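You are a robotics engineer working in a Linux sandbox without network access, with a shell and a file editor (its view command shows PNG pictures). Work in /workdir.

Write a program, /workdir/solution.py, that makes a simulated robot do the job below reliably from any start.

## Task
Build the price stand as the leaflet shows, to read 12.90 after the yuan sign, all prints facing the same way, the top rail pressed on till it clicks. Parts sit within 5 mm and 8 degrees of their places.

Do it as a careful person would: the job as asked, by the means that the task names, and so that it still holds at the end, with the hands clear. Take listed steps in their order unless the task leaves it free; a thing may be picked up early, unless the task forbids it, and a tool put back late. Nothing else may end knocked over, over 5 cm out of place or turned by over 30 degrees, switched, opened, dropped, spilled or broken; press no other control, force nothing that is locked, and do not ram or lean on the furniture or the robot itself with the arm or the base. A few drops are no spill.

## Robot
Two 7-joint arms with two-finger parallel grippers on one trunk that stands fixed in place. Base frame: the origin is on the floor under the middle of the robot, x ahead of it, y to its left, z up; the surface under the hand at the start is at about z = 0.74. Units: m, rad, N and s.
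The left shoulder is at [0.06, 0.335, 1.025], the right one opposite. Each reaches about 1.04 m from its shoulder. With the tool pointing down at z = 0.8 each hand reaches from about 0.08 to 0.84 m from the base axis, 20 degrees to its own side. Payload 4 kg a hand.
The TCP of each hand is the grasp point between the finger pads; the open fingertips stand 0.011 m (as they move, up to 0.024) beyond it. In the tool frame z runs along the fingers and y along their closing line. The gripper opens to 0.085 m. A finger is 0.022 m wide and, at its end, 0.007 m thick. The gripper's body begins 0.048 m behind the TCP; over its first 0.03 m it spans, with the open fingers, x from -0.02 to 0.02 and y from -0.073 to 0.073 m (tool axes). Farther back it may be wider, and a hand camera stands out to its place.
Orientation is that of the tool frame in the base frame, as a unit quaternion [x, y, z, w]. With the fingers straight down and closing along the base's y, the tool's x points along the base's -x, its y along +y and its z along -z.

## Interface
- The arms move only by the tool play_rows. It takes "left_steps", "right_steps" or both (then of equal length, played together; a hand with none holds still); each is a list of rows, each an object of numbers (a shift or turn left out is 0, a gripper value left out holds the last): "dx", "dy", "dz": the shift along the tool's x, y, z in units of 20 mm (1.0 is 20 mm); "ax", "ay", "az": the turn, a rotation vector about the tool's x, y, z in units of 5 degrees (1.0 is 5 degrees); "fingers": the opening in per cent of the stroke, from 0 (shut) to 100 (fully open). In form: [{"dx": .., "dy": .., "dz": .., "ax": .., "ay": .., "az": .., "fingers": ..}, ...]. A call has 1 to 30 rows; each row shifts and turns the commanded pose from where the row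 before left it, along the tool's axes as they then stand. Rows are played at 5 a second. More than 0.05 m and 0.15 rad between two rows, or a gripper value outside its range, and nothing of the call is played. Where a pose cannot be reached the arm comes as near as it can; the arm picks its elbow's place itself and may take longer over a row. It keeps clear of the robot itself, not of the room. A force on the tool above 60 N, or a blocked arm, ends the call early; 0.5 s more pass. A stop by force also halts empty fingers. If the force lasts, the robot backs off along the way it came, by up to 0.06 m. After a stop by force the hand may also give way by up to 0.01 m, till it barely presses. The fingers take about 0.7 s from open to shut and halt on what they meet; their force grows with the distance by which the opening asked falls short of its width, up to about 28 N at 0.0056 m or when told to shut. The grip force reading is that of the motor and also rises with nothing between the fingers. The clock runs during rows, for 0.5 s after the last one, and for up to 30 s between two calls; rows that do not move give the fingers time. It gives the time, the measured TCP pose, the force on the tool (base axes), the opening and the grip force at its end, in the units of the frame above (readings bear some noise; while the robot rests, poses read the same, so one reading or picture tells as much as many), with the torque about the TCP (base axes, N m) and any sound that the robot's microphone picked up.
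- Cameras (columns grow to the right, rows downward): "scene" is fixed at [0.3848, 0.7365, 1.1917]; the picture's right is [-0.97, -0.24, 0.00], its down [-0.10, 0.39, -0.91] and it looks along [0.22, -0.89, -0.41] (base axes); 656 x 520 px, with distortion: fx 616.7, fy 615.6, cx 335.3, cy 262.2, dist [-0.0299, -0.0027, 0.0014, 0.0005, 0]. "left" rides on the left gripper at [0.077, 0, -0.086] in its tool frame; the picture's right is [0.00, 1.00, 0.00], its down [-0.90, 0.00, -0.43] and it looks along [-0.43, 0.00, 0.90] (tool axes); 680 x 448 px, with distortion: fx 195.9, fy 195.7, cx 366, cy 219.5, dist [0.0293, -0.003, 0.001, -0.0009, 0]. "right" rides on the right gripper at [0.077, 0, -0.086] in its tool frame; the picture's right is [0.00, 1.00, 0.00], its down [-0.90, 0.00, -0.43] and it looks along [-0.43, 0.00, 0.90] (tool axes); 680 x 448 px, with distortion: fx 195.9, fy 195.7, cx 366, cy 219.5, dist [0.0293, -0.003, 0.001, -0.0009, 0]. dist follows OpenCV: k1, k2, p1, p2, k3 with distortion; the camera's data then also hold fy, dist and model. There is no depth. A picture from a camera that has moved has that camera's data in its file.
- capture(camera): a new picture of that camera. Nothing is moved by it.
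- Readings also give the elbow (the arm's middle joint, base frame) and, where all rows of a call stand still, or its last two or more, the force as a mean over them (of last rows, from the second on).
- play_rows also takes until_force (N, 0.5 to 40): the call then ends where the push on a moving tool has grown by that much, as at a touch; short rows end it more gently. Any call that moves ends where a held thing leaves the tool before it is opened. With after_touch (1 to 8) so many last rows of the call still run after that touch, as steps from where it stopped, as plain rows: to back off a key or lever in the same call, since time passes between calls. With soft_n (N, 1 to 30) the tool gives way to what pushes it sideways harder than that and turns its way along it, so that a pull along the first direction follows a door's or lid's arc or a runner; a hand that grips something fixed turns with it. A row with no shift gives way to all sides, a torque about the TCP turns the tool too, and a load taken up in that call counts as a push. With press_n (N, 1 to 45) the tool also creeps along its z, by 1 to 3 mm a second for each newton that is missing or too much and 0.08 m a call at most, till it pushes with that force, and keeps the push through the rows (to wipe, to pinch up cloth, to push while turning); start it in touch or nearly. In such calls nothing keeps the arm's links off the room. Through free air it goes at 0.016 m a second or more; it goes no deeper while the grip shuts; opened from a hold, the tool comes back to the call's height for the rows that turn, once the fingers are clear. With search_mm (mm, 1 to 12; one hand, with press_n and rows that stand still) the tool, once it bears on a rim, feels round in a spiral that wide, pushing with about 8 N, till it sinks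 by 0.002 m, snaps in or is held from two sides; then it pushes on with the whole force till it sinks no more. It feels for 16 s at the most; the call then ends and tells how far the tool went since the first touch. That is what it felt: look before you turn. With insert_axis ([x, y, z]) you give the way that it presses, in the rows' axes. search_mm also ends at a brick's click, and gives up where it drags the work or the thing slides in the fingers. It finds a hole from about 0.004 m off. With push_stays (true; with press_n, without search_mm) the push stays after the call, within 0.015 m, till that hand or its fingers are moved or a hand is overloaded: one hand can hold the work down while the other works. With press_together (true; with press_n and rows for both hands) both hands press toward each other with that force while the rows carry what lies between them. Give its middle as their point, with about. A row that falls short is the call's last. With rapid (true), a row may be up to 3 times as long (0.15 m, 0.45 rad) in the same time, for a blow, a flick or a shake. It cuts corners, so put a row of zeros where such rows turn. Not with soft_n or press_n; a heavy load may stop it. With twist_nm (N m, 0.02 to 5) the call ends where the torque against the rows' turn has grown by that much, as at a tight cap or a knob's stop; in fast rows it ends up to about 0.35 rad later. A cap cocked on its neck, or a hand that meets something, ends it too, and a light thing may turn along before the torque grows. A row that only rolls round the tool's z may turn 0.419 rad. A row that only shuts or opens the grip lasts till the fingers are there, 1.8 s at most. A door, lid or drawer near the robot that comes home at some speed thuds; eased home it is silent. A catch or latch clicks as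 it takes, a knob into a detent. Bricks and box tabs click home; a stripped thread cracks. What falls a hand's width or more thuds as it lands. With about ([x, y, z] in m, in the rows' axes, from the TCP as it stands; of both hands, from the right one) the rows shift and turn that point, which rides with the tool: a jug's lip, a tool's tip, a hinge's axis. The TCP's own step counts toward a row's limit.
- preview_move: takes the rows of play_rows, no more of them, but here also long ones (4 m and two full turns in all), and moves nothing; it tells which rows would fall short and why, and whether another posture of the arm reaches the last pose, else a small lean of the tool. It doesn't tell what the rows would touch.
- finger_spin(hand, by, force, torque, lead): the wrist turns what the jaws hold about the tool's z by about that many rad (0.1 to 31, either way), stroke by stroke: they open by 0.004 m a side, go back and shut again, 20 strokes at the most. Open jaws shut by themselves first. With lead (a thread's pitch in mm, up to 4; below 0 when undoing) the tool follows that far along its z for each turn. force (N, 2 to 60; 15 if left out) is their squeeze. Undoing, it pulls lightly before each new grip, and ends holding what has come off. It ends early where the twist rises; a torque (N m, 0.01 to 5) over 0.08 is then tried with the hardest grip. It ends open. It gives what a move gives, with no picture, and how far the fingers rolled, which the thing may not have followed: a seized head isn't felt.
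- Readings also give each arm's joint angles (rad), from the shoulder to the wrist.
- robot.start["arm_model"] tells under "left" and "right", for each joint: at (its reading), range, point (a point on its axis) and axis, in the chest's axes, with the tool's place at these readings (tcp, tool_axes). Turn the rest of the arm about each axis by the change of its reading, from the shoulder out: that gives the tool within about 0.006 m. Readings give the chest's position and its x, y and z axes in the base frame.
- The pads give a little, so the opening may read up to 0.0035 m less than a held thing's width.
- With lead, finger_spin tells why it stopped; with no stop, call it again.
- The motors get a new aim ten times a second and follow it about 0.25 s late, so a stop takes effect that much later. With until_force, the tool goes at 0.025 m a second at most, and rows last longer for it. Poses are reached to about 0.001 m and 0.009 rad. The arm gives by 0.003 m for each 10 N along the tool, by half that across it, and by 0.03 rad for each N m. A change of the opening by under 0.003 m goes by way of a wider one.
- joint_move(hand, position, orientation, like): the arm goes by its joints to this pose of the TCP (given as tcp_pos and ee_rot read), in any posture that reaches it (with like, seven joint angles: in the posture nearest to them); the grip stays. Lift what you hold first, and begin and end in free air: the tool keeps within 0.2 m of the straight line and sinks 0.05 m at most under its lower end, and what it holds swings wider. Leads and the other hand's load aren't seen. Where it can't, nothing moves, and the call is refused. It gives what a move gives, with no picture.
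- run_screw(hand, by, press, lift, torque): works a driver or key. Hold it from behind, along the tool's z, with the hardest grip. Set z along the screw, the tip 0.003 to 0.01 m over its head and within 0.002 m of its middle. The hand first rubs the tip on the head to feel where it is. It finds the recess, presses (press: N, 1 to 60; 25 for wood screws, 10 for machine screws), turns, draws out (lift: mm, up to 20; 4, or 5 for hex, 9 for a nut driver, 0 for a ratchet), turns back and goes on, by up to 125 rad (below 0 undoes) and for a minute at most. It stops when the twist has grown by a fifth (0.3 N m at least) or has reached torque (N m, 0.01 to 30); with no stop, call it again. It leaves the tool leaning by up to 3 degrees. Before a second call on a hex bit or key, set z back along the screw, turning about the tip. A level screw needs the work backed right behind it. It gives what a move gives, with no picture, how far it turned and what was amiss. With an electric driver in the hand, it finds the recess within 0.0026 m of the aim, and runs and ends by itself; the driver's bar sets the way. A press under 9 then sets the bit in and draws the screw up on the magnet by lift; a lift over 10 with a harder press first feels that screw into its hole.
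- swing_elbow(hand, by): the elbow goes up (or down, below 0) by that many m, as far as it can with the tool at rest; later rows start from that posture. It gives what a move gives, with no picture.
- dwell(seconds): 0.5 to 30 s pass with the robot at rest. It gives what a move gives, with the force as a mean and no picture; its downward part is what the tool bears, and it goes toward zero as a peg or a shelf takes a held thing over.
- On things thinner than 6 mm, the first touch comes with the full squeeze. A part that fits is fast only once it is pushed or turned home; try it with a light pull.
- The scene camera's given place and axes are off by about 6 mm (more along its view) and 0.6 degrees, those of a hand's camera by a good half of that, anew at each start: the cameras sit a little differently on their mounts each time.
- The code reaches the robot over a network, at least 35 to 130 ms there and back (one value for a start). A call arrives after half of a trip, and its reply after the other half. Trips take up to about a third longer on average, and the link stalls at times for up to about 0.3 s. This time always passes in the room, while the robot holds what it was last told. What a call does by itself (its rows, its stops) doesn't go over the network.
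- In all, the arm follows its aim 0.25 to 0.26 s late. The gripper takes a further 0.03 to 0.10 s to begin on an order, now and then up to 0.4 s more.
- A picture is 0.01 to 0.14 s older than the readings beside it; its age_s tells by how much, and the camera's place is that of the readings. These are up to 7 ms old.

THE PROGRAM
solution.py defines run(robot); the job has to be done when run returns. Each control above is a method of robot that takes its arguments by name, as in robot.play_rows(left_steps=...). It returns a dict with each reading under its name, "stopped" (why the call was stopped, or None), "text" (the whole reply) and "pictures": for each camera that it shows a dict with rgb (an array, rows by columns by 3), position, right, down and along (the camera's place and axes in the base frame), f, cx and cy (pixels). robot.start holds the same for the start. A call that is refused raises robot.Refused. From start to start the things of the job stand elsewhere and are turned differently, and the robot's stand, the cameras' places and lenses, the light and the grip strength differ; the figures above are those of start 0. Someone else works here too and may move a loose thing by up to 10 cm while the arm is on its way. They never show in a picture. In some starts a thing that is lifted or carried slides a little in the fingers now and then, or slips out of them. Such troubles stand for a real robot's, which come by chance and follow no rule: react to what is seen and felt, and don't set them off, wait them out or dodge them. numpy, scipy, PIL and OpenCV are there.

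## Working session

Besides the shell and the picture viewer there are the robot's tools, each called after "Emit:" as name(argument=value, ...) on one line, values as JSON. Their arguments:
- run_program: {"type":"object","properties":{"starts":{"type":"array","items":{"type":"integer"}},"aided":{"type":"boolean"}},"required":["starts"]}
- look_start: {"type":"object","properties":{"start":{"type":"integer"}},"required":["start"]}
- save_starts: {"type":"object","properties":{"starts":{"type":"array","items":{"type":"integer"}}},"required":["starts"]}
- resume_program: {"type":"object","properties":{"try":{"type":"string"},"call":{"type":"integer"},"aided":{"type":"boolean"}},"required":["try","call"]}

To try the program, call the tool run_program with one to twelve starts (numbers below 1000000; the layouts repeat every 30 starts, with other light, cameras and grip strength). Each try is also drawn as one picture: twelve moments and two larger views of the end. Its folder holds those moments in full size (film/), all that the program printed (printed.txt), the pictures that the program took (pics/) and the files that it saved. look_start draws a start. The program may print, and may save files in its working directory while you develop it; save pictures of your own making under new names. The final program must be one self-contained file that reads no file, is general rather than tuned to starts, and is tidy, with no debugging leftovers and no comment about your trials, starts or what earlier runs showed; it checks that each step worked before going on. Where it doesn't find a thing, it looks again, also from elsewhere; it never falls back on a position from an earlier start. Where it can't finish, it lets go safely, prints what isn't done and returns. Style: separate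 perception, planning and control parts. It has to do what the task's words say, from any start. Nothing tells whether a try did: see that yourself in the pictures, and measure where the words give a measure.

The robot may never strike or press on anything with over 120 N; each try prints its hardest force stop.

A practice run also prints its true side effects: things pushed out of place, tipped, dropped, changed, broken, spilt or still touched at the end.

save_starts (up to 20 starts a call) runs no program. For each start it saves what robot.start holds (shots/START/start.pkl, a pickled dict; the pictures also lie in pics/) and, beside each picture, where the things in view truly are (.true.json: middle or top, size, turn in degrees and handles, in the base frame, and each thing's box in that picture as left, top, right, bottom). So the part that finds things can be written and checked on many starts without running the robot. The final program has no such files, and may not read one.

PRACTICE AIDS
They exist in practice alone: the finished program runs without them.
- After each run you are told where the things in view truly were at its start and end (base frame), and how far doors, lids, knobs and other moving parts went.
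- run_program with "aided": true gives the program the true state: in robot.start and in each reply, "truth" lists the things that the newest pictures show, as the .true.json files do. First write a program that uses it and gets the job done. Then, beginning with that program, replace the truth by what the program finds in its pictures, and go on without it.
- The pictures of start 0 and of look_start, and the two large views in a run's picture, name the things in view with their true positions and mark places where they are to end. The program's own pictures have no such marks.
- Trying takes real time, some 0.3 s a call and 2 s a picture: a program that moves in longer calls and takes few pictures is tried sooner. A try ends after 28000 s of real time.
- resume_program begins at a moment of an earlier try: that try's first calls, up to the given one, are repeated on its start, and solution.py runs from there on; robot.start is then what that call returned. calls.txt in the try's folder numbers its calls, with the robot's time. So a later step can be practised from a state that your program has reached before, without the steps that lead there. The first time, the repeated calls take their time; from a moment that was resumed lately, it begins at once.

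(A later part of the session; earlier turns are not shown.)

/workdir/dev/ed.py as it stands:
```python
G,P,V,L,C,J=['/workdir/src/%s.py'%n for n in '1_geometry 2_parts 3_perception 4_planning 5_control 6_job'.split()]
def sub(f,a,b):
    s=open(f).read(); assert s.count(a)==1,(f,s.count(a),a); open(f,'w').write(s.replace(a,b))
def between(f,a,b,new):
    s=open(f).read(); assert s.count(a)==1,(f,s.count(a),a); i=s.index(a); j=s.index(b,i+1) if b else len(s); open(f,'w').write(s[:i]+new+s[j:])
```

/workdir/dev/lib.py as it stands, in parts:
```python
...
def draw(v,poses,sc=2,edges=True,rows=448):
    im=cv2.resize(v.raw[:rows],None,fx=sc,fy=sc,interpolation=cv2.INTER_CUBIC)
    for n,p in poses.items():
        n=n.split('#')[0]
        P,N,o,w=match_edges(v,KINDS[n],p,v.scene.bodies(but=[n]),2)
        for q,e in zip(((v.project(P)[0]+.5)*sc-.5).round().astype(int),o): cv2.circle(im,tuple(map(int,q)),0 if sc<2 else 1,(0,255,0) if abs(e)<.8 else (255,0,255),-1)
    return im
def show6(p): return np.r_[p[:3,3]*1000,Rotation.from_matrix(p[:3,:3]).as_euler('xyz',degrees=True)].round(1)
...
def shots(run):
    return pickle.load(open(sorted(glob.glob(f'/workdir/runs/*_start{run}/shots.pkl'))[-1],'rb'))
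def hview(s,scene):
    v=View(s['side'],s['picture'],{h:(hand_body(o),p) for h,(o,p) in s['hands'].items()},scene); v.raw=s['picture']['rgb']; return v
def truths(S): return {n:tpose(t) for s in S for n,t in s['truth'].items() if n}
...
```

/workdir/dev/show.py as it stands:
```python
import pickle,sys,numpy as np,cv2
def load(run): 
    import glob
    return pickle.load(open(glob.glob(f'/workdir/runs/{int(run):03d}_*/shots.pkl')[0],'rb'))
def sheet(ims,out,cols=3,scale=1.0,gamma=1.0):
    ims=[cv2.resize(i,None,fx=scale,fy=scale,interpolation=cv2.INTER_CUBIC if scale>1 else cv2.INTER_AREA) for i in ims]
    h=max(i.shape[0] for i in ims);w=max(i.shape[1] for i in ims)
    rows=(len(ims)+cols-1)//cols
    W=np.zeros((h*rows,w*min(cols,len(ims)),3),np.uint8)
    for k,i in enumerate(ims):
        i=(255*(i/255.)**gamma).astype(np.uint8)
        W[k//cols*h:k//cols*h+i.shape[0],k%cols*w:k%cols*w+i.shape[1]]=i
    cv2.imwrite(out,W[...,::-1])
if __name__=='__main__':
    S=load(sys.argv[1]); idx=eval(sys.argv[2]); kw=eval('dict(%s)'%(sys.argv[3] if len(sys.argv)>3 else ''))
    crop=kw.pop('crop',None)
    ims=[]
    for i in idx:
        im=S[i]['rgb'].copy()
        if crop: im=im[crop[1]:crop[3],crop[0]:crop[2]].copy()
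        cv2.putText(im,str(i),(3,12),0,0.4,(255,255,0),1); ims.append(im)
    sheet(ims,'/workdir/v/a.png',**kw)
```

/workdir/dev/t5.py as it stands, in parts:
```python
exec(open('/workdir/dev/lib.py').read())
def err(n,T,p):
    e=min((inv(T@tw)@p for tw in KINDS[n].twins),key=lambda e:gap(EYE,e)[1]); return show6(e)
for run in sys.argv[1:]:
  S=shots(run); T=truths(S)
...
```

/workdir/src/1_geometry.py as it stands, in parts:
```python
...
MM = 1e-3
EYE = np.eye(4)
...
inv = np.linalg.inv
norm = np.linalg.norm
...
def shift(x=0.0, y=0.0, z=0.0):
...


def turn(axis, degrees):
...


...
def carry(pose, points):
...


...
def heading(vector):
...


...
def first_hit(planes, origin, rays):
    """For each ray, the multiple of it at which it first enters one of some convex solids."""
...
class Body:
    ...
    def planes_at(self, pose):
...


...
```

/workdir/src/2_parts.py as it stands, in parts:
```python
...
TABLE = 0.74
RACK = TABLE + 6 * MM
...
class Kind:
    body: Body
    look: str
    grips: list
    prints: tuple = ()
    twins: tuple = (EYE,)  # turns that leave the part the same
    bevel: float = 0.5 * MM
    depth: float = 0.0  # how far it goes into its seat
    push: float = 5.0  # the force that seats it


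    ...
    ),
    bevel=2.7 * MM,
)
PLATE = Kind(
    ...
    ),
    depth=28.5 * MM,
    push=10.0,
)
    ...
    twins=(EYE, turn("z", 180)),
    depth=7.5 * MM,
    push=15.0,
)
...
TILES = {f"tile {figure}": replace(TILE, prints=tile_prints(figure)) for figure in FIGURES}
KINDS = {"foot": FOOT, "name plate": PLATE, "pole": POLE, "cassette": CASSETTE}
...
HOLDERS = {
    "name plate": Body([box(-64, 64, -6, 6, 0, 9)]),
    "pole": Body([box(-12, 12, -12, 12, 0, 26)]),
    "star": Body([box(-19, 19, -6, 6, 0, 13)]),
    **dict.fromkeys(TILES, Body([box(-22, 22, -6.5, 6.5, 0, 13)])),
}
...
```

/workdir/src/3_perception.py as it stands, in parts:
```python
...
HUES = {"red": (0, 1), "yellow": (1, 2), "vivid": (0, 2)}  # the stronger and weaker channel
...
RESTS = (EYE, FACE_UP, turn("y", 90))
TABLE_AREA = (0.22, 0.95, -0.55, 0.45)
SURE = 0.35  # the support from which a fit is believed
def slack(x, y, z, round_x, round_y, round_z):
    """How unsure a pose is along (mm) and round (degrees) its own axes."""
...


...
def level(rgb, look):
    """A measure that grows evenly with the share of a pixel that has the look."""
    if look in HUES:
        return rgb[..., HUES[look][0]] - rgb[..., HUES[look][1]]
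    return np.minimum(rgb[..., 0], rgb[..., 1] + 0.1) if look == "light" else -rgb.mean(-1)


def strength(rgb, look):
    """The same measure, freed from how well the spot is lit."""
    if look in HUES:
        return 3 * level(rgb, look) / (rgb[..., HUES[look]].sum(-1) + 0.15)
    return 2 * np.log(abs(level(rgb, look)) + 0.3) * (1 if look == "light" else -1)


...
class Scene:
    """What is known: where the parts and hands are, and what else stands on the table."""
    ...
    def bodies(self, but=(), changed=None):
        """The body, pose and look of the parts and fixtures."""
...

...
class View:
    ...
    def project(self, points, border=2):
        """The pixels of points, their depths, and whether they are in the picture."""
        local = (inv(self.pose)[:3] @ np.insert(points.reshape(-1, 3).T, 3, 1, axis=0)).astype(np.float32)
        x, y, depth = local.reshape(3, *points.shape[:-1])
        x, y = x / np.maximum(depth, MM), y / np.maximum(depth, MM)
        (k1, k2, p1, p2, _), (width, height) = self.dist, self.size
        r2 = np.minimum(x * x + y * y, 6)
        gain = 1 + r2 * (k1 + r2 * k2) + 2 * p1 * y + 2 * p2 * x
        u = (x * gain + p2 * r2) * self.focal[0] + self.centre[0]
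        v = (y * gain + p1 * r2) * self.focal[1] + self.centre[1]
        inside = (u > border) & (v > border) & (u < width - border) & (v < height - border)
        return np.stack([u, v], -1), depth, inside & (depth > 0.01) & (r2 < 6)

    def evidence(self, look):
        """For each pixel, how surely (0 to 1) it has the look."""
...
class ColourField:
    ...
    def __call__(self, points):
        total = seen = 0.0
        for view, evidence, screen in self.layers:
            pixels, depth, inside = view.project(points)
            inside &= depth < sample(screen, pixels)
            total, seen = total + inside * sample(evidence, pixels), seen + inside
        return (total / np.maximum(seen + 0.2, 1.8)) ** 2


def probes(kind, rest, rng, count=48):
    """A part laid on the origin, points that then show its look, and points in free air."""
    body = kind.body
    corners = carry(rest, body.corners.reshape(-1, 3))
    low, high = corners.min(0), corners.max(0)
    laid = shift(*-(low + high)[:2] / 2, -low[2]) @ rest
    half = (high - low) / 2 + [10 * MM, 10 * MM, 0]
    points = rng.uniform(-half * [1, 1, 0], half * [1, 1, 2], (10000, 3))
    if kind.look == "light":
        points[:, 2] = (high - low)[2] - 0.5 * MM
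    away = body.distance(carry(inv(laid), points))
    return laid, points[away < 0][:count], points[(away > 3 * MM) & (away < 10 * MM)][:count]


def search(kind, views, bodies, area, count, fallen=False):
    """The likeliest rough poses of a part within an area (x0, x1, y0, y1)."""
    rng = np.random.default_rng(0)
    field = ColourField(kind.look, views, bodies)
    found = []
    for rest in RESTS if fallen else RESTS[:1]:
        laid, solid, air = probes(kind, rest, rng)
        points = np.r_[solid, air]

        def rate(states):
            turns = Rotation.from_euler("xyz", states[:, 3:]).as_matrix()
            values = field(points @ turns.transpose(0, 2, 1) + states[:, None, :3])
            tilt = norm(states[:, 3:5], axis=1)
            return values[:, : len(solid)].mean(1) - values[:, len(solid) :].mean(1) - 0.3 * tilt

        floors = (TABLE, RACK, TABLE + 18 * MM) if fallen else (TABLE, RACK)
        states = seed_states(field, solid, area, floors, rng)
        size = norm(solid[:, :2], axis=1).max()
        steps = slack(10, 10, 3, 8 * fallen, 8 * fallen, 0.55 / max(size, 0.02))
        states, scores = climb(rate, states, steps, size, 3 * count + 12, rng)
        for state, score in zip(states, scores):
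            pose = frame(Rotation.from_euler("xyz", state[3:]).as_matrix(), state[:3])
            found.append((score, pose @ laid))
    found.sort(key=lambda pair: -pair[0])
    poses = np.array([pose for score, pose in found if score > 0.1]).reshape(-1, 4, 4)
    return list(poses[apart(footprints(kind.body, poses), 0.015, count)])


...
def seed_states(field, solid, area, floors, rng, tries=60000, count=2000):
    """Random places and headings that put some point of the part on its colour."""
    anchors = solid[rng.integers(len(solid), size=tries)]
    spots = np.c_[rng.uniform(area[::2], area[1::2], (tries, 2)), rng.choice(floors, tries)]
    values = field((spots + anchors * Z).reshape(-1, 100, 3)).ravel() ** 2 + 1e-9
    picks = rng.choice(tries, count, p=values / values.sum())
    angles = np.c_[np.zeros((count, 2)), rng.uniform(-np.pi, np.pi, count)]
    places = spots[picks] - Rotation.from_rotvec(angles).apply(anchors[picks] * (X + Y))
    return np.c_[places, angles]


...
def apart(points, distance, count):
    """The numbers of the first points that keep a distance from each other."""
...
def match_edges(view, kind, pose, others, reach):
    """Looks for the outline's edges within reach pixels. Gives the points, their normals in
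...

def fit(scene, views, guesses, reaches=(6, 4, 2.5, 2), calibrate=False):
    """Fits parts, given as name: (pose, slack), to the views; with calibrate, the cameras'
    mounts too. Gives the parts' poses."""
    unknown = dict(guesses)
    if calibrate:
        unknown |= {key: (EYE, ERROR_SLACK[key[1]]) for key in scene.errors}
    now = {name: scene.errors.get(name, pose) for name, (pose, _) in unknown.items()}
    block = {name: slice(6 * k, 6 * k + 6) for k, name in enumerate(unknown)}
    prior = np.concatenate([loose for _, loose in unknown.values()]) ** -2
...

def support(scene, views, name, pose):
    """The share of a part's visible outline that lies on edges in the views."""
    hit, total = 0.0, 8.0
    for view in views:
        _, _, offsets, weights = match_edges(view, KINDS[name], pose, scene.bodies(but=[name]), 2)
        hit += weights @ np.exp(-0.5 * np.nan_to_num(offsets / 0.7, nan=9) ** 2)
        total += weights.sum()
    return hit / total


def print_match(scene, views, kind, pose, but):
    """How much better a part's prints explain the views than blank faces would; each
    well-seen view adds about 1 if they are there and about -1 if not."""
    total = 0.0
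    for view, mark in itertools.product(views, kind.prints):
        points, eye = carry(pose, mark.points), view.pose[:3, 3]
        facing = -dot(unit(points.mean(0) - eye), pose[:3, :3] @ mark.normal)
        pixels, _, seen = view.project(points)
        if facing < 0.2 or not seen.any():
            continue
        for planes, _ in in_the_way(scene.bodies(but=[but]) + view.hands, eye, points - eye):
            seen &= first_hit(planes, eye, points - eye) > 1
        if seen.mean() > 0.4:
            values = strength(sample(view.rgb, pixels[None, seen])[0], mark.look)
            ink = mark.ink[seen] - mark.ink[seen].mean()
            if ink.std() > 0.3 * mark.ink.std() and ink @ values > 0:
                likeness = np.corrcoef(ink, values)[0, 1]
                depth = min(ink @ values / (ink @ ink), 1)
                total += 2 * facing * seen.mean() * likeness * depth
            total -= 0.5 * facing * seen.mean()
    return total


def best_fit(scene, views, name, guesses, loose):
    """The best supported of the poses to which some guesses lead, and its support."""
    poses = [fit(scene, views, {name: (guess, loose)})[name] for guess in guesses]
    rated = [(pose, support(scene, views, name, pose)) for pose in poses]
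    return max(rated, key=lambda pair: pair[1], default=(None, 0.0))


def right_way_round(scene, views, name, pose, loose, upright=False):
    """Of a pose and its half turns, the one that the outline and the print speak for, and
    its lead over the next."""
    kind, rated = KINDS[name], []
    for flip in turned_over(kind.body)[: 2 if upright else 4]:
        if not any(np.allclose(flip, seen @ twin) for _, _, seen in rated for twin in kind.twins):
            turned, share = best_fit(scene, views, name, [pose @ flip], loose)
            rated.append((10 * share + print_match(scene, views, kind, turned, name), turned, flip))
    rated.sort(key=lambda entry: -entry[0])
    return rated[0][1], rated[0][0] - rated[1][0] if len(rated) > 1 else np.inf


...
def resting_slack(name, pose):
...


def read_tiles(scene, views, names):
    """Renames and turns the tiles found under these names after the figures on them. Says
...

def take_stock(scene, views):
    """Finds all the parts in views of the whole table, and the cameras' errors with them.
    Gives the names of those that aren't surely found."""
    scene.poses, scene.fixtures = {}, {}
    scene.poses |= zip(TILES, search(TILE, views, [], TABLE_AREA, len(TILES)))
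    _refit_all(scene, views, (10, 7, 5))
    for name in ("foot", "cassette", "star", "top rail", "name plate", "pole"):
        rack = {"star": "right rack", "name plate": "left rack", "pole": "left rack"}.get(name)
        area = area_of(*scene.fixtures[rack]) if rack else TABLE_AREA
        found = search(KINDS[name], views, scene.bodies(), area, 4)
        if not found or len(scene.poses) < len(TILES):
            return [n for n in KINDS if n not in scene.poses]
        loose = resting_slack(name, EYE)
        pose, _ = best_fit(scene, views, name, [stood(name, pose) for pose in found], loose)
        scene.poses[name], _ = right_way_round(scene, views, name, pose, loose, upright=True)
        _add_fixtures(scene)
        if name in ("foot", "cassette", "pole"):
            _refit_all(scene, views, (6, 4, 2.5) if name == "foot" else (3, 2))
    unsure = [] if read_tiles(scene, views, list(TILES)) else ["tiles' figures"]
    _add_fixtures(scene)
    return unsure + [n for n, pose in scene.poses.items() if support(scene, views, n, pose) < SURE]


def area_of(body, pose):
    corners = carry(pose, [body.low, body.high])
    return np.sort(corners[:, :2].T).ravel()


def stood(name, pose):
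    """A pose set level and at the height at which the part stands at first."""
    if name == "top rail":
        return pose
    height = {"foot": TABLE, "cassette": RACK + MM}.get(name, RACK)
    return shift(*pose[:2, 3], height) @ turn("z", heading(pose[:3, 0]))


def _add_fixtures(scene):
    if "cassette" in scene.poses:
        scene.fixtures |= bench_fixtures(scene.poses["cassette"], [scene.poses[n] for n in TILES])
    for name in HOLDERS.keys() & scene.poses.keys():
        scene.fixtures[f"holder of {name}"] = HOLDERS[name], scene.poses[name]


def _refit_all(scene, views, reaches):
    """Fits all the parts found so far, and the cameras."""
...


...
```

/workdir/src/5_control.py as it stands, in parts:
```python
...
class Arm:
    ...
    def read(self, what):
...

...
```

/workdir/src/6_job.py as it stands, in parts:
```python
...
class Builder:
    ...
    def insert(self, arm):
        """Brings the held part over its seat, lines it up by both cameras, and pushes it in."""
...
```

```bash
cd /workdir && python3 - <<'E'
exec(open('/workdir/dev/ed.py').read())
sub(V,'''        local = (inv(self.pose)[:3] @ np.insert(points.reshape(-1, 3).T, 3, 1, axis=0)).astype(np.float32)
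''','''        pose = self.pose
        local = pose[:3, :3].T @ points.reshape(-1, 3).T - (pose[:3, 3] @ pose[:3, :3])[:, None]
''')
sub(V,'local.reshape(3, *points.shape[:-1])','local.astype(np.float32).reshape(3, *points.shape[:-1])')
sub(V,'''        floors = (TABLE, RACK, TABLE + 18 * MM) if fallen else (TABLE, RACK)
        states = seed_states(field, solid, area, floors, rng)
''','''        states = seed_states(field, solid, area, FLOORS if fallen else kind.floors, rng)
''')
sub(V,'slack(10, 10, 3, 8 * fallen','slack(10, 10, 3 * fallen, 8 * fallen')
sub(V,'TABLE_AREA = ','FLOORS = (TABLE, RACK, TABLE + 18 * MM)  # on which a part may come to lie\nTABLE_AREA = ')
sub(P,'''    bevel: float = 0.5 * MM
''','''    floors: tuple = (RACK,)  # on which it may stand at first
    bevel: float = 0.5 * MM
''')
sub(P,'    bevel=2.7 * MM,\n','    floors=(TABLE,),\n    bevel=2.7 * MM,\n')
sub(P,'    depth=28.5 * MM,\n','    floors=(RACK + MM,),\n    depth=28.5 * MM,\n')
sub(P,'    depth=7.5 * MM,\n','    floors=(TABLE, RACK),\n    depth=7.5 * MM,\n')
between(V,'def support(','def print_match','''def support(scene, views, name, pose, coarse=1):
    """The share of a part's visible outline that lies on edges in the views."""
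    hit, total, others = 0.0, 8.0, scene.bodies(but=[name])
    for view in views:
        _, _, offsets, weights = match_edges(view, KINDS[name], pose, others, 2 * coarse)
        hit += weights @ np.exp(-0.5 * np.nan_to_num(offsets / (0.7 * coarse), nan=9) ** 2)
        total += weights.sum()
    return hit / total


''')
between(V,'def best_fit(','def right_way_round','''def ranked_fits(scene, views, name, guesses, loose, coarse=1):
    """The poses to which some guesses lead, each with its support, the best first."""
    reaches = coarse * np.array([6, 4, 2.5, 2])
    poses = [fit(scene, views, {name: (guess, loose)}, reaches)[name] for guess in guesses]
    rated = [(pose, support(scene, views, name, pose, coarse)) for pose in poses]
    return sorted(rated, key=lambda pair: -pair[1])


def best_fit(scene, views, name, guesses, loose):
    return next(iter(ranked_fits(scene, views, name, guesses, loose)), (None, 0.0))


''')
sub(V,'def fit(scene, views, guesses, reaches=(6, 4, 2.5, 2), calibrate=False):','def fit(scene, views, guesses, reaches, calibrate=False):')
between(V,'def take_stock(','def _add_fixtures','''def take_stock(scene, views):
    """Finds all the parts in views of the whole table, and the cameras' errors with them.
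    Gives the names of those that aren't surely found."""
    scene.poses, scene.fixtures = {}, {}
    groups = (["foot"], ["cassette"], list(TILES), ["star"], ["top rail"], ["name plate"], ["pole"])
    for names in groups:
        name, rough = names[0], "cassette" not in scene.poses
        kind, loose = KINDS[name], resting_slack(name, EYE)
        found = search(kind, views, scene.bodies(), stock_area(scene, name), len(names) + 4)
        rated = ranked_fits(scene, views, name, found, loose, 2 if rough else 1)
        poses = np.array([pose for pose, _ in rated]).reshape(-1, 4, 4)
        scene.poses |= zip(names, poses[apart(poses[:, :3, 3], 0.03, len(names))])
        if names[-1] not in scene.poses:
            return [name for name in KINDS if name not in scene.poses]
        if rough or name in TILES:
            _refit_all(scene, views, (8, 5, 3) if rough else (3, 2))
        if name not in TILES:
            scene.poses[name], _ = right_way_round(scene, views, name, scene.poses[name], loose, True)
        _add_fixtures(scene)
    _refit_all(scene, views, (3, 2))
    unsure = [] if read_tiles(scene, views, list(TILES)) else ["tiles' figures"]
    _add_fixtures(scene)
    return unsure + [n for n, pose in scene.poses.items() if support(scene, views, n, pose) < SURE]


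def stock_area(scene, name):
    """Where a part is to be looked for at first."""
    if name in TILES:
        x, y, _ = scene.poses["cassette"][:3, 3]
        return TABLE_AREA[0], x + 0.05, TABLE_AREA[2], y - 0.15
    if name in HOLDERS:
        rack, pose = scene.fixtures["right rack" if name == "star" else "left rack"]
        return np.sort(carry(pose, [rack.low, rack.high])[:, :2].T).ravel()
    return TABLE_AREA


def stood(name, pose):
    """A pose set level and at the height at which the part stands at first."""
    if len(KINDS[name].floors) > 1:
        return pose
    return shift(*pose[:2, 3], KINDS[name].floors[0]) @ turn("z", heading(pose[:3, 0]))


''')
sub(V,'''    if "cassette" in scene.poses:
        scene.fixtures |=''','''    if TILES.keys() <= scene.poses.keys():
        scene.fixtures |=''')
E
export OMP_NUM_THREADS=1; python3 dev/t5.py 210 223 222 219 220 224 > /tmp/o1 2>&1 & python3 dev/t5.py 212 232 213 217 237 239 >/tmp/o2 2>&1; wait; cat /tmp/o1 /tmp/o2
```

```text
210 [] 24.9 
    foot [-0.8 23.1 -0.3  0.   0.   0.3] 0.50 
    pole [ 1.5 -0.8  0.   0.1 -0.1  2.8] 0.57
223 [] 31.8 
    top rail [ 1.5 -0.3  3.7 -1.3 -1.5 -0.4] 0.67 
    pole [-1.5 -1.2  0.2  0.2 -0.   0.4] 0.53
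222 [] 31.6 
    top rail [-1.2 -8.4  4.6 -0.2 -0.2  0.5] 0.50 
    pole [-0.9  1.   0.2  0.2 -0.   2.4] 0.57
219 [] 34.7 
    top rail [ 1.6 -0.3  4.4 -3.7 -1.6  0.1] 0.65
220 [] 35.6
224 [] 39.0 
    top rail [-0.3 -1.9 -0.2 -3.3  0.   0.4] 0.51 
    pole [ 0.7  1.1  0.1  0.7  0.2 -3.8] 0.49 
    tile 1 [-0.1  0.3 -0.2  0.3  0.   2.3] 0.81
212 [] 25.8 
    top rail [ 1.2 -1.   1.  -4.2  0.1  0.1] 0.74
232 [] 30.5 
    cassette [ 0.1  2.8 -0.1  0.4  0.  -0.3] 0.87 
    top rail [ 1.1 -1.8  5.5 -1.7 -2.4 -0.6] 0.67
213 [] 34.8 
    foot [ 30.3  31.1   0.2   0.    0.  -90.1] 0.48 
    top rail [ 0.8 -0.5  1.6 -3.3 -0.8  0.5] 0.70 
    pole [-0.3 -0.1  0.  -0.4  0.   2.2] 0.54
217 [] 38.0 
    tile 2 [ 0.2  2.1 -0.1  0.1 -0.   0.4] 0.87 
    tile 1 [-0.1  2.3 -0.4  0.3  0.1  1.3] 0.80
237 [] 34.9 
    foot [ 0.4 -2.1 -0.4  0.  -0.  -0.2] 0.75 
    star [ 3.1  1.5  0.3 -0.7 -0.  -0.5] 0.68 
    top rail [-0.8 -0.3  0.2  2.3  0.7 -0. ] 0.85 
    pole [-0.1  1.5  0.   0.2  0.1  0.2] 0.51
239 [] 40.4
```

```bash
cd /workdir && cat > /tmp/a.py <<'E'
exec(open('/workdir/dev/lib.py').read())
ims=[]
for run in (213,210):
    S=shots(run); T=truths(S); scene=Scene(); V=[hview(s,scene) for s in S[:10]]
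    n='foot'; F=search(KINDS[n],V,[],TABLE_AREA,5)
    print(n,'true',show6(T[n]))
    for g in F+[T[n],T[n]@turn('z',180)]:
        (p,s),=ranked_fits(scene,V,n,[g],resting_slack(n,EYE),2); print(show6(g),show6(p),round(s,2))
    ims+=[draw(V[i],{n:T[n]},1)[:300] for i in (1,4,7)]
    ims+=[np.dstack([V[i].evidence('dark')*255]*3).astype(np.uint8)[:300] for i in (1,4,7)]
sheet(ims,'/workdir/v/a.png',cols=3)
E
python3 /tmp/a.py
```

```text
foot true [ 680.  -32.  740.    0.    0. -108.]
[ 705.7  -55.   740.     0.     0.  -173.2] [705.3 -67.  737.7   0.   -0.1 172.9] 0.22
[709.1 -39.7 740.    0.    0.   90.8] [700.7 -40.3 740.1   0.    0.   86.8] 0.22
[ 696.4  -27.2  740.     0.     0.  -135.3] [ 692.8  -33.7  740.5    0.    -0.  -125.3] 0.2
[ 728.     7.6  740.     0.     0.  -178.2] [ 731.     6.1  739.7    0.    -0.  -176.7] 0.19
[ 708.4  -14.8  740.     0.     0.  -151.6] [ 710.6  -15.4  741.    -0.    -0.  -151.9] 0.14
[ 680.  -32.  740.    0.    0. -108.] [ 680.6  -36.8  741.1    0.    -0.1 -108.7] 0.45
[680. -32. 740.   0.   0.  72.] [680.7 -36.6 741.3  -0.    0.1  71.2] 0.46
foot true [728. -66. 740.   0.   0. -85.]
[ 752.6  -62.5  740.     0.     0.  -140.7] [ 751.3  -65.2  738.9    0.    -0.  -138.1] 0.18
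[755.2 -64.7 740.    0.    0.   94.5] [750.3 -61.1 741.    0.   -0.   92.3] 0.44
[ 775.3  -65.6  740.     0.     0.  -145.8] [ 768.1  -65.2  738.5   -0.    -0.  -144.7] 0.17
[ 638.7  412.6  740.     0.     0.  -164.1] [ 637.1  413.6  739.6    0.     0.  -169. ] 0.22
[777.  -15.7 740.    0.    0.  179.8] [ 777.8  -20.4  742.     0.    -0.  -179.8] 0.19
[728. -66. 740.   0.   0. -85.] [726.9 -62.6 743.4  -0.   -0.1 -84.4] 0.56
[728. -66. 740.   0.   0.  95.] [727.  -62.5 743.5   0.    0.1  95.6] 0.54
```

View /workdir/v/a.png

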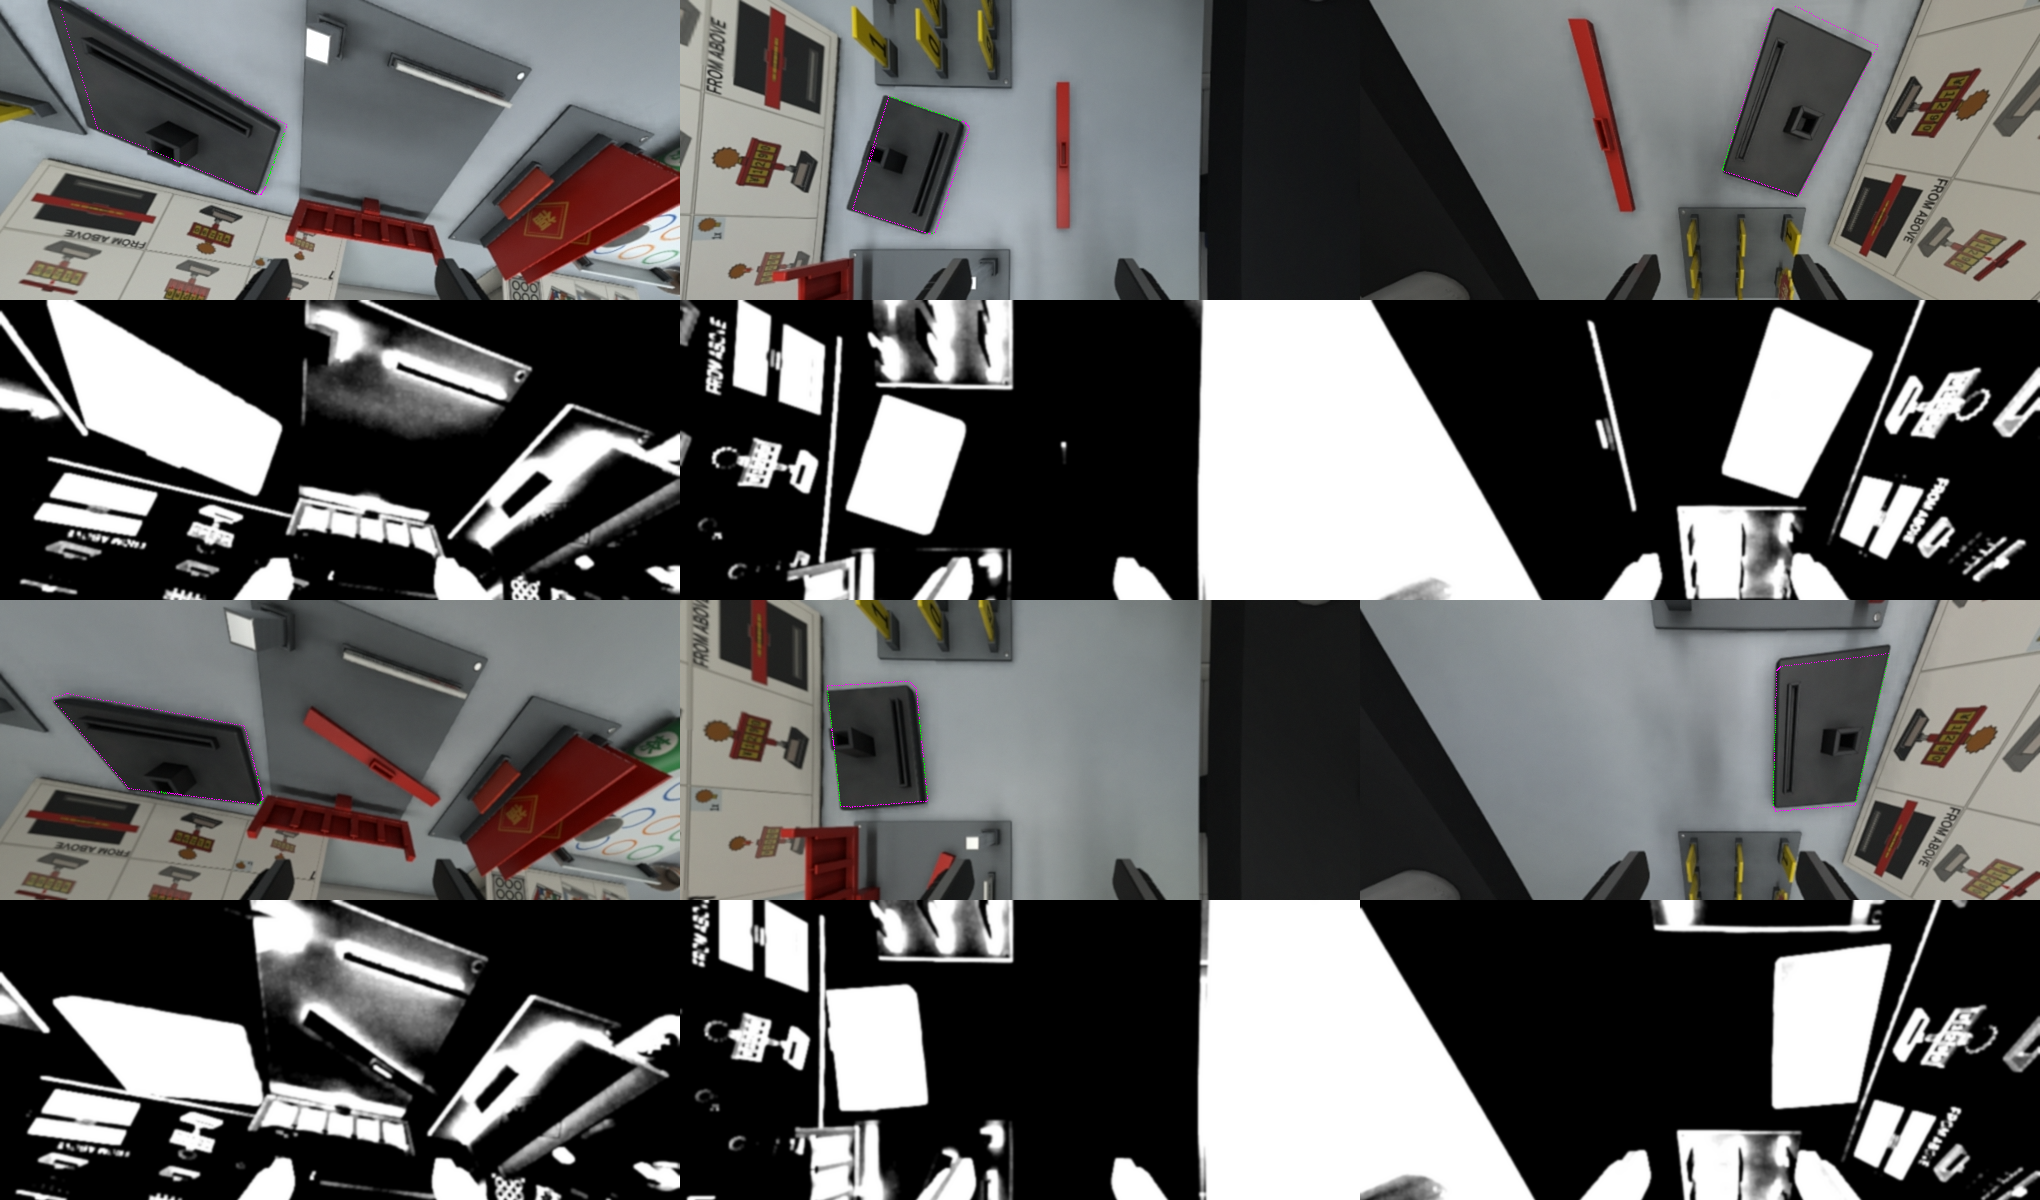

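```bash
cd /workdir && python3 - <<'E'
exec(open('/workdir/dev/ed.py').read())
sub(V,'''    return laid, points[away < 0][:count], points[(away > 3 * MM) & (away < 10 * MM)][:count]
''','''    beside = np.isinf(first_hit(body.planes_at(laid), 10 * Z, points - 10 * Z))
    air = beside & (away > 3 * MM) & (away < 10 * MM)
    return laid, points[away < 0][:count], points[air][:count]
''')
sub(V,'def probes(kind, rest, rng, count=48):','def probes(kind, rest, rng, count=56):')
E
export OMP_NUM_THREADS=1; python3 dev/t5.py 210 223 222 219 220 224 > /tmp/o1 2>&1 & python3 dev/t5.py 212 232 213 217 237 239 >/tmp/o2 2>&1; wait; cat /tmp/o1 /tmp/o2
cat > /tmp/a.py <<'E'
exec(open('/workdir/dev/lib.py').read())
ims=[]
for run in (212,224,222):
    S=shots(run); T=truths(S); scene=Scene(); V=[hview(s,scene) for s in S]
    scene.poses,scene.errors,_=pickle.load(open(f'/tmp/stock{run}.pkl','rb')); 
    print([s['truth']['top rail'] for s in S if 'top rail' in s['truth']][0])
    n='top rail'; p=scene.poses[n]; k=0
    for v in V:
        q,d,ins=v.project(p[None,:3,3]); 
        if ins[0] and q[0,1]<300 and k<4:
            k+=1; im=draw(v,{n:p},3); x,y=(q[0]*3).astype(int); im=np.pad(im,((200,200),(250,250),(0,0))); ims.append(im[y:y+400,x:x+500])
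sheet(ims,'/workdir/v/a.png',cols=4)
E
python3 /tmp/a.py
```

```text
210 [] 37.0 
    pole [1.  1.5 0.1 0.3 0.  3. ] 0.57
223 [] 43.1 
    top rail [ 1.5 -0.3  3.8 -1.3 -1.5 -0.4] 0.67 
    pole [-1.4 -1.2  0.2  0.2 -0.   0.4] 0.53
222 [] 37.9 
    top rail [-4.3 -2.3  0.1 -0.1  0.3  0.7] 0.50 
    pole [-0.9  1.   0.2  0.2 -0.   2.4] 0.57
219 [] 40.4 
    top rail [ 1.6 -0.2  4.4 -3.5 -1.6  0.1] 0.65
220 [] 42.5
224 [] 39.9 
    top rail [-0.2 -1.9 -0.2 -3.3  0.   0.4] 0.51 
    pole [-0.   0.1  0.1  0.7 -0.1 -0.2] 0.50 
    tile 1 [-0.1  0.3 -0.2  0.3  0.   2.3] 0.81
212 [] 38.8 
    top rail [-1.2  1.   1.   4.2 -0.1  0.1] 0.74
232 [] 38.6 
    cassette [ 0.1  2.8 -0.1  0.4 -0.  -0.3] 0.87 
    top rail [ 1.1 -1.8  5.5 -1.7 -2.4 -0.6] 0.67
213 [] 41.5 
    top rail [ 1.2 -0.5  1.9 -2.8 -0.8  0.5] 0.70 
    pole [-0.1 -0.2 -0.   0.2 -0.1  2.1] 0.54
217 ['name plate'] 42.2 
    cassette [ 17.6  68.   -0.7   0.3  -0.4 142.4] 0.40 
    top rail [ 1.7 -2.3  0.3  0.9  0.3 -0.5] 0.77 
    name plate [ 62.2 293.4  -0.   -0.1   0.  152.2] 0.20 
    pole [-200.7  -28.5   -0.     0.1    0.   -11.4] 0.36 
    tile 7 [ 0.3  2.1 -0.1 -0.1 -0.   0.6] 0.82 
    tile 2 [ 0.2  2.2 -0.1  0.  -0.   0.5] 0.87 
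    tile 1 [-0.1  2.4 -0.3  0.3  0.1  1.3] 0.80
237 ['cassette', 'pole'] 40.4 
    foot [ 0.4 -2.2 -0.5  0.  -0.  -0.2] 0.76 
    cassette [-222.5  -37.6   -0.    -0.1   -0.   -64.3] 0.19 
    star [ 3.2  1.7  0.3 -0.7 -0.  -0.7] 0.68 
    top rail [-0.6 -1.  -0.3  3.6  0.7  0.2] 0.74 
    name plate [-7.9  0.   0.3  0.2 -0.1 -0.1] 0.75 
    pole [-24.5 431.2  -0.2   0.2   0.  -32.9] 0.23 
    tile 9 [ 2.1  0.7 -0.1  0.1 -0.   0.2] 0.83 
    tile 5 [ 2.1  0.6 -0.  -0.1 -0.   0.5] 0.81
239 [] 40.1
{'name': 'top rail', 'centre': [0.581, 0.099, 0.752], 'size': [0.224, 0.02, 0.024], 'yaw': -175.0, 'tilt': 0, 'foot_top_z': [0.74, 0.764]}
{'name': 'top rail', 'centre': [0.717, -0.032, 0.752], 'size': [0.224, 0.02, 0.024], 'yaw': -71.0, 'tilt': 0, 'foot_top_z': [0.74, 0.764]}
{'name': 'top rail', 'centre': [0.868, 0.252, 0.752], 'size': [0.224, 0.02, 0.024], 'yaw': -79.0, 'tilt': 0, 'foot_top_z': [0.74, 0.764]}
```

View /workdir/v/a.png

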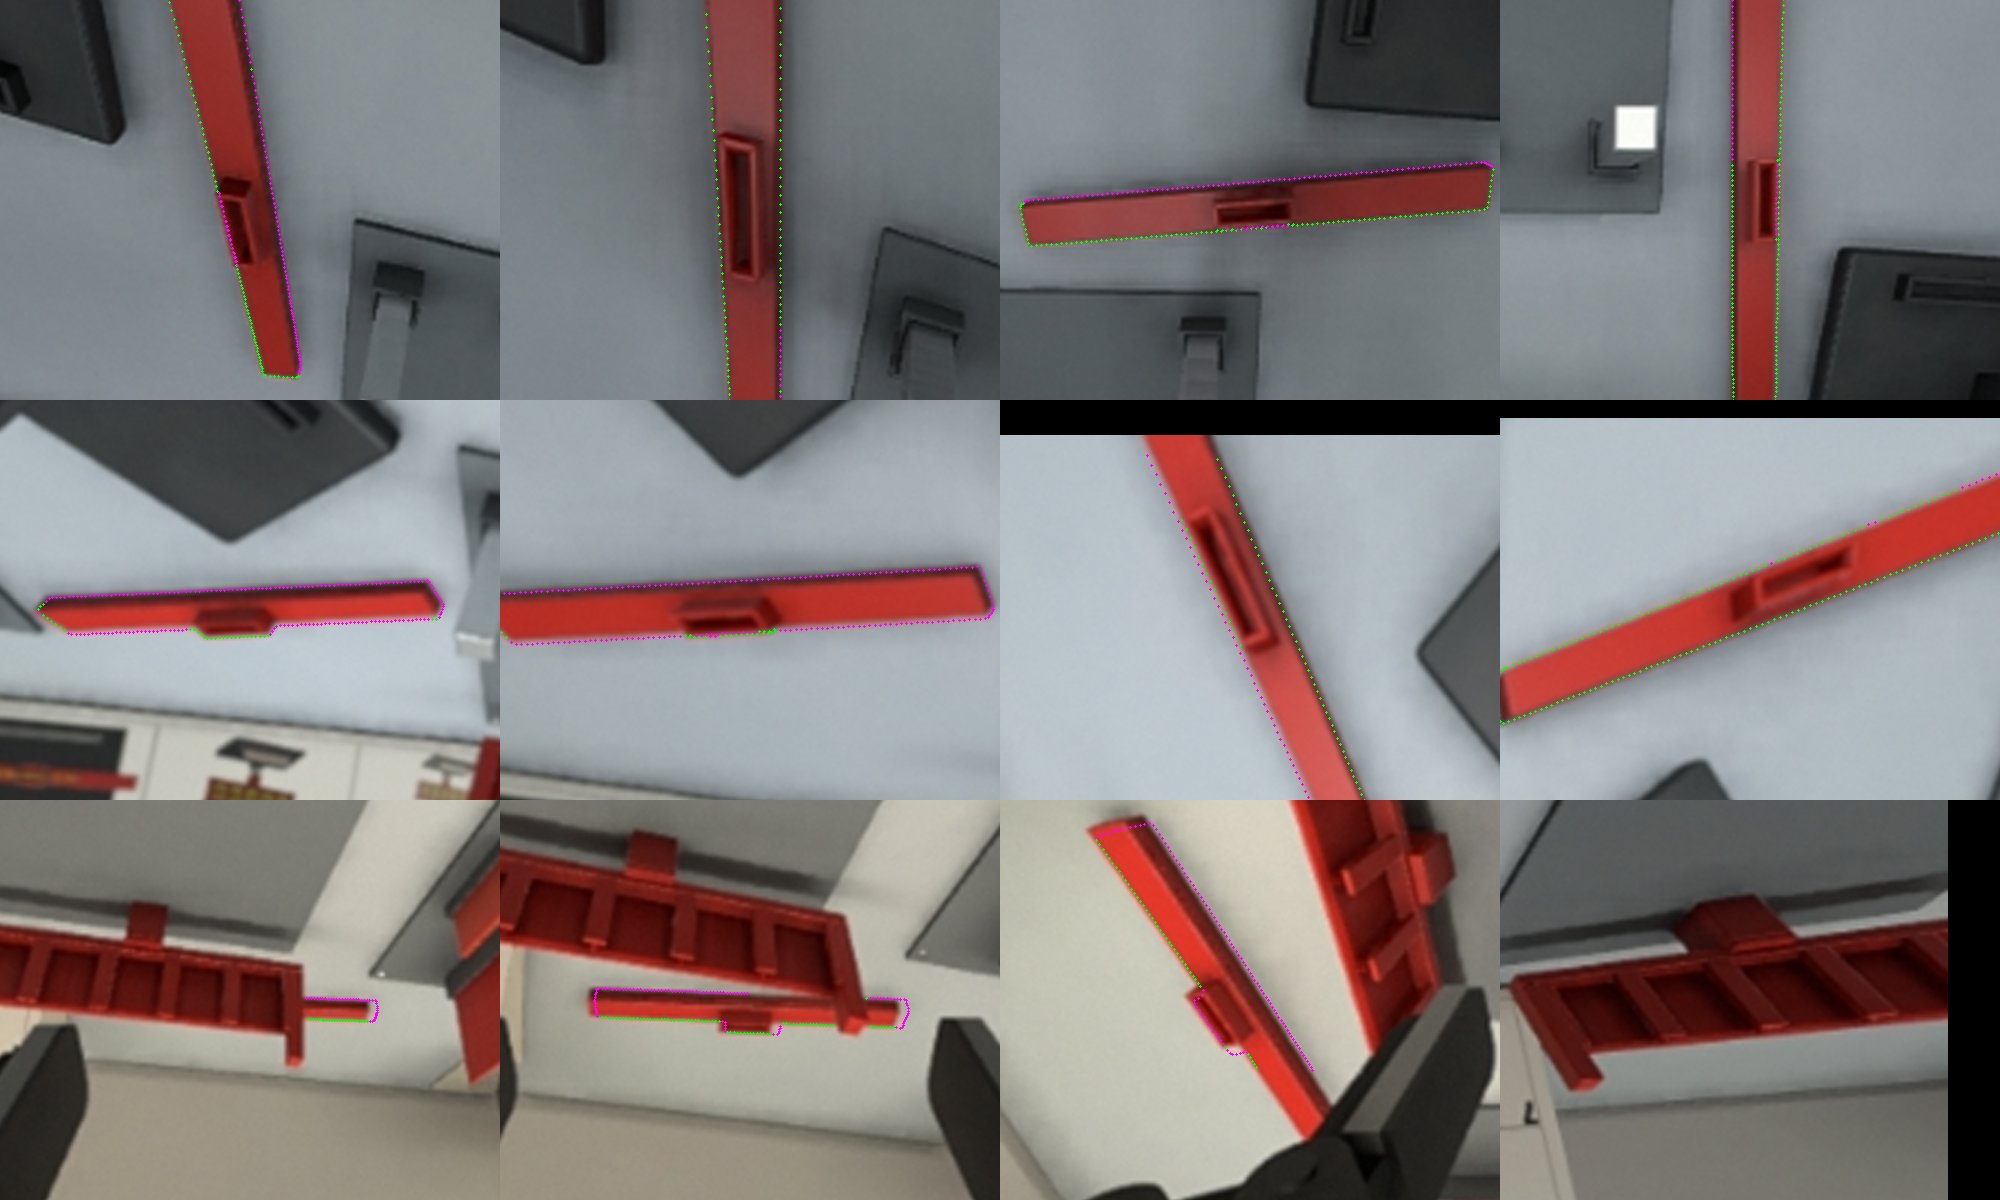

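```bash
cd /workdir && python3 - <<'E'
exec(open('/workdir/dev/ed.py').read())
sub(V,'''        return rgb[..., HUES[look][0]] - rgb[..., HUES[look][1]]
''','''        return 0.45 * rgb[..., HUES[look][0]] - rgb[..., HUES[look][1]]
''')
sub(V,'''        return 3 * level(rgb, look) / (rgb[..., HUES[look]].sum(-1) + 0.15)
''','''        strong, weak = (rgb[..., channel] for channel in HUES[look])
        return 3 * (strong - weak) / (strong + weak + 0.15)
''')
E
cat > /tmp/a.py <<'E'
exec(open('/workdir/dev/lib.py').read())
_climb=climb
def climb(rate,states,*a):
    t=T[n]; laid,_,_=probes(KINDS[n],EYE,np.random.default_rng(0)); q=t@inv(laid)
    print('true score',rate(np.array([[*q[:3,3],0,0,np.radians(heading(q[:3,0]))]])),'near seeds',((norm(states[:,:2]-q[:2,3],axis=1)<.03)&(abs(np.cos(states[:,5]))<.15)).sum(), np.histogram(states[:,1],np.arange(-.5,.6,.1))[0])
    s,sc=_climb(rate,states,*a); print(np.c_[s[:,:2],np.degrees(s[:,5]),sc][np.argsort(-sc)][:6]); return s,sc
for run in (217,237,210):
    S=shots(run); T=truths(S); scene=Scene(); V=[hview(s,scene) for s in S[:10]]
    _,scene.errors,_=pickle.load(open(f'/tmp/stock{run}.pkl','rb')); 
    n='cassette'; print(show6(T[n])); F=search(KINDS[n],V,[],TABLE_AREA,5)
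E
python3 /tmp/a.py
```

```text
[790. 260. 747.   0.   0. -90.]
true score [0.1795] near seeds 13 [  0  29 102  72 101  66 302 698 491 123]
[[   0.7885    0.2592   93.5061    0.3208]
 [   0.6533    0.2624   92.1314    0.3199]
 [   0.8534    0.2261 -132.0792    0.3039]
 [   0.9395   -0.1162  106.3973    0.2859]
 [   0.941    -0.117   107.8787    0.2847]
 [   0.6824    0.4672  132.8955    0.2657]]
[790. 210. 747.   0.   0. -90.]
true score [0.2223] near seeds 12 [  8  90 120  55  15  94 468 555 354 214]
[[   0.7875    0.2076   93.5326    0.316 ]
 [   0.7878    0.208    93.4676    0.3156]
 [   0.7355    0.2021    1.8105    0.2935]
 [   0.7357    0.2027    2.1024    0.2931]
 [   0.7378    0.4164 -152.8959    0.2895]
 [   0.7365    0.2261   -1.5162    0.2886]]
[740. 160. 747.   0.   0. -90.]
true score [0.2307] near seeds 15 [ 13  32  46  66  29 173 396 343 366 489]
[[   0.738     0.1619   91.8585    0.3526]
 [   0.8082    0.4599 -135.0294    0.3504]
 [   0.7458    0.4294   96.5956    0.2951]
 [   0.7451    0.4288   97.128     0.295 ]
 [   0.6273    0.1297   73.132     0.284 ]
 [   0.6856    0.2684   -8.2848    0.2751]]
```

```bash
cd /workdir && python3 - <<'E'
exec(open('/workdir/dev/ed.py').read())
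sub(V,'return (total / np.maximum(seen + 0.2, 1.8)) ** 2','return total / np.maximum(seen + 0.1, 1.6)')
sub(V,'''            tilt = norm(states[:, 3:5], axis=1)
            return values[:, : len(solid)].mean(1) - values[:, len(solid) :].mean(1) - 0.3 * tilt
''','''            inside, outside = np.hsplit(values, [len(solid)])
            return (inside**2).mean(1) - (outside**6).mean(1) - 0.3 * norm(states[:, 3:5], axis=1)
''')
sub(V,'.ravel() ** 2 + 1e-9','.ravel() ** 4 + 1e-9')
sub(V,'air = beside & (away > 3 * MM) & (away < 10 * MM)','air = beside & (away > 4 * MM) & (away < 14 * MM)')
sub(V,'[10 * MM, 10 * MM, 0]','[14 * MM, 14 * MM, 0]')
E
export OMP_NUM_THREADS=1; python3 /tmp/a.py;  python3 dev/t5.py 210 223 222 219 220 224 > /tmp/o1 2>&1 & python3 dev/t5.py 212 232 213 217 237 239 >/tmp/o2 2>&1; wait; cat /tmp/o1 /tmp/o2
```

```text
[790. 260. 747.   0.   0. -90.]
true score [0.417] near seeds 14 [  0  26 118  70  68  52 294 702 506 140]
[[   0.792     0.2604   93.4079    0.5039]
 [   0.7917    0.2603   93.1974    0.5038]
 [   0.7915    0.2606   93.2185    0.5023]
 [   0.7919    0.2608   93.4561    0.5021]
 [   0.7927    0.261    92.2903    0.5002]
 [   0.7216    0.4721 -131.0562    0.4836]]
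[790. 210. 747.   0.   0. -90.]
true score [0.462] near seeds 15 [  5  95 125  48  19  73 466 558 350 220]
[[ 0.7915  0.209  92.6121  0.5075]
 [ 0.7913  0.2087 92.9277  0.5075]
 [ 0.7909  0.2084 92.4673  0.5067]
 [ 0.7895  0.2075 90.4444  0.5059]
 [ 0.7893  0.2078 90.3232  0.5054]
 [ 0.7894  0.2075 90.7676  0.5053]]
[740. 160. 747.   0.   0. -90.]
true score [0.4973] near seeds 13 [ 10  37  46  41  38 155 386 331 376 513]
[[  0.7358   0.1613  87.5879   0.5406]
 [  0.7358   0.1614  87.3622   0.5405]
 [  0.737    0.1622  87.4427   0.5405]
 [  0.7369   0.1622  87.5354   0.5405]
 [  0.7372   0.1624  87.4648   0.5399]
 [  0.7415   0.1627 -88.1983   0.5308]]
210 [] 43.2 
    pole [1.  1.7 0.4 0.4 0.  0.4] 0.57
223 [] 41.6 
    top rail [ 1.3  0.2  3.6 -0.2 -1.6 -0.4] 0.86 
    pole [-1.7 -1.6  0.1 -0.1 -0.   5.9] 0.46
222 [] 28.0 
    top rail [ 1.6 -8.2  4.6 -0.2 -0.3  0.3] 0.65 
    pole [-0.8  1.   0.2  0.1 -0.   2.8] 0.57
219 [] 32.5 
    top rail [ 1.4  0.7  4.3 -0.1 -1.9  0.1] 0.87
220 [] 30.4
224 [] 32.2 
    pole [0.4 0.5 0.2 0.7 0.1 2.2] 0.50 
    tile 7 [  -0.2  -75.    -0.    -0.2   -0.  -179.1] 0.81 
    tile yuan [  -0.2   74.7   -0.1   -0.1   -0.  -179. ] 0.85
212 [] 45.5 
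    star [ 2.2  1.  -0.1 -1.2 -0.1 -0.5] 0.74
232 [] 39.7 
    cassette [ 0.1  2.6 -0.2  0.5  0.  -0.1] 0.87 
    top rail [-0.8  1.3  5.3 -0.3  2.6 -0.5] 0.82
213 [] 30.4 
    pole [-0.3 -0.1  0.2 -0.2  0.   1.8] 0.53
217 [] 32.2 
    star [ 0.9  2.2  0.4 -0.9 -0.1 -0.3] 0.84 
    top rail [ 1.2 -2.1  0.2  0.3  0.1 -0.2] 0.91 
    tile 0 [ 0.1  2.1 -0.1  0.1  0.   0.5] 0.86 
    tile 5 [ 0.4  2.3 -0.1  0.2 -0.   0.6] 0.72 
    tile 7 [ 0.6  2.1 -0.2 -0.  -0.   0.5] 0.84 
    tile 2 [ 0.4  2.2 -0.1  0.1 -0.   0.7] 0.86 
    tile 1 [-0.5  9.6 -0.5  0.8 -0.  24.1] 0.40
237 [] 30.9 
    foot [ 0.4 -2.1  0.   0.  -0.1 -0.2] 0.75 
    star [ 3.3  2.3  0.2 -0.1 -0.   0. ] 0.80 
    pole [-0.1  1.   0.2 -0.1  0.1  0.5] 0.52 
    tile yuan [ 2.2  0.9 -0.3  0.2 -0.   0.4] 0.78 
    tile 9 [ 2.1  1.3 -0.2  0.3 -0.   0.9] 0.70 
    tile 5 [ 2.2  0.9 -0.1 -0.1 -0.   0.9] 0.65
239 [] 32.5
```

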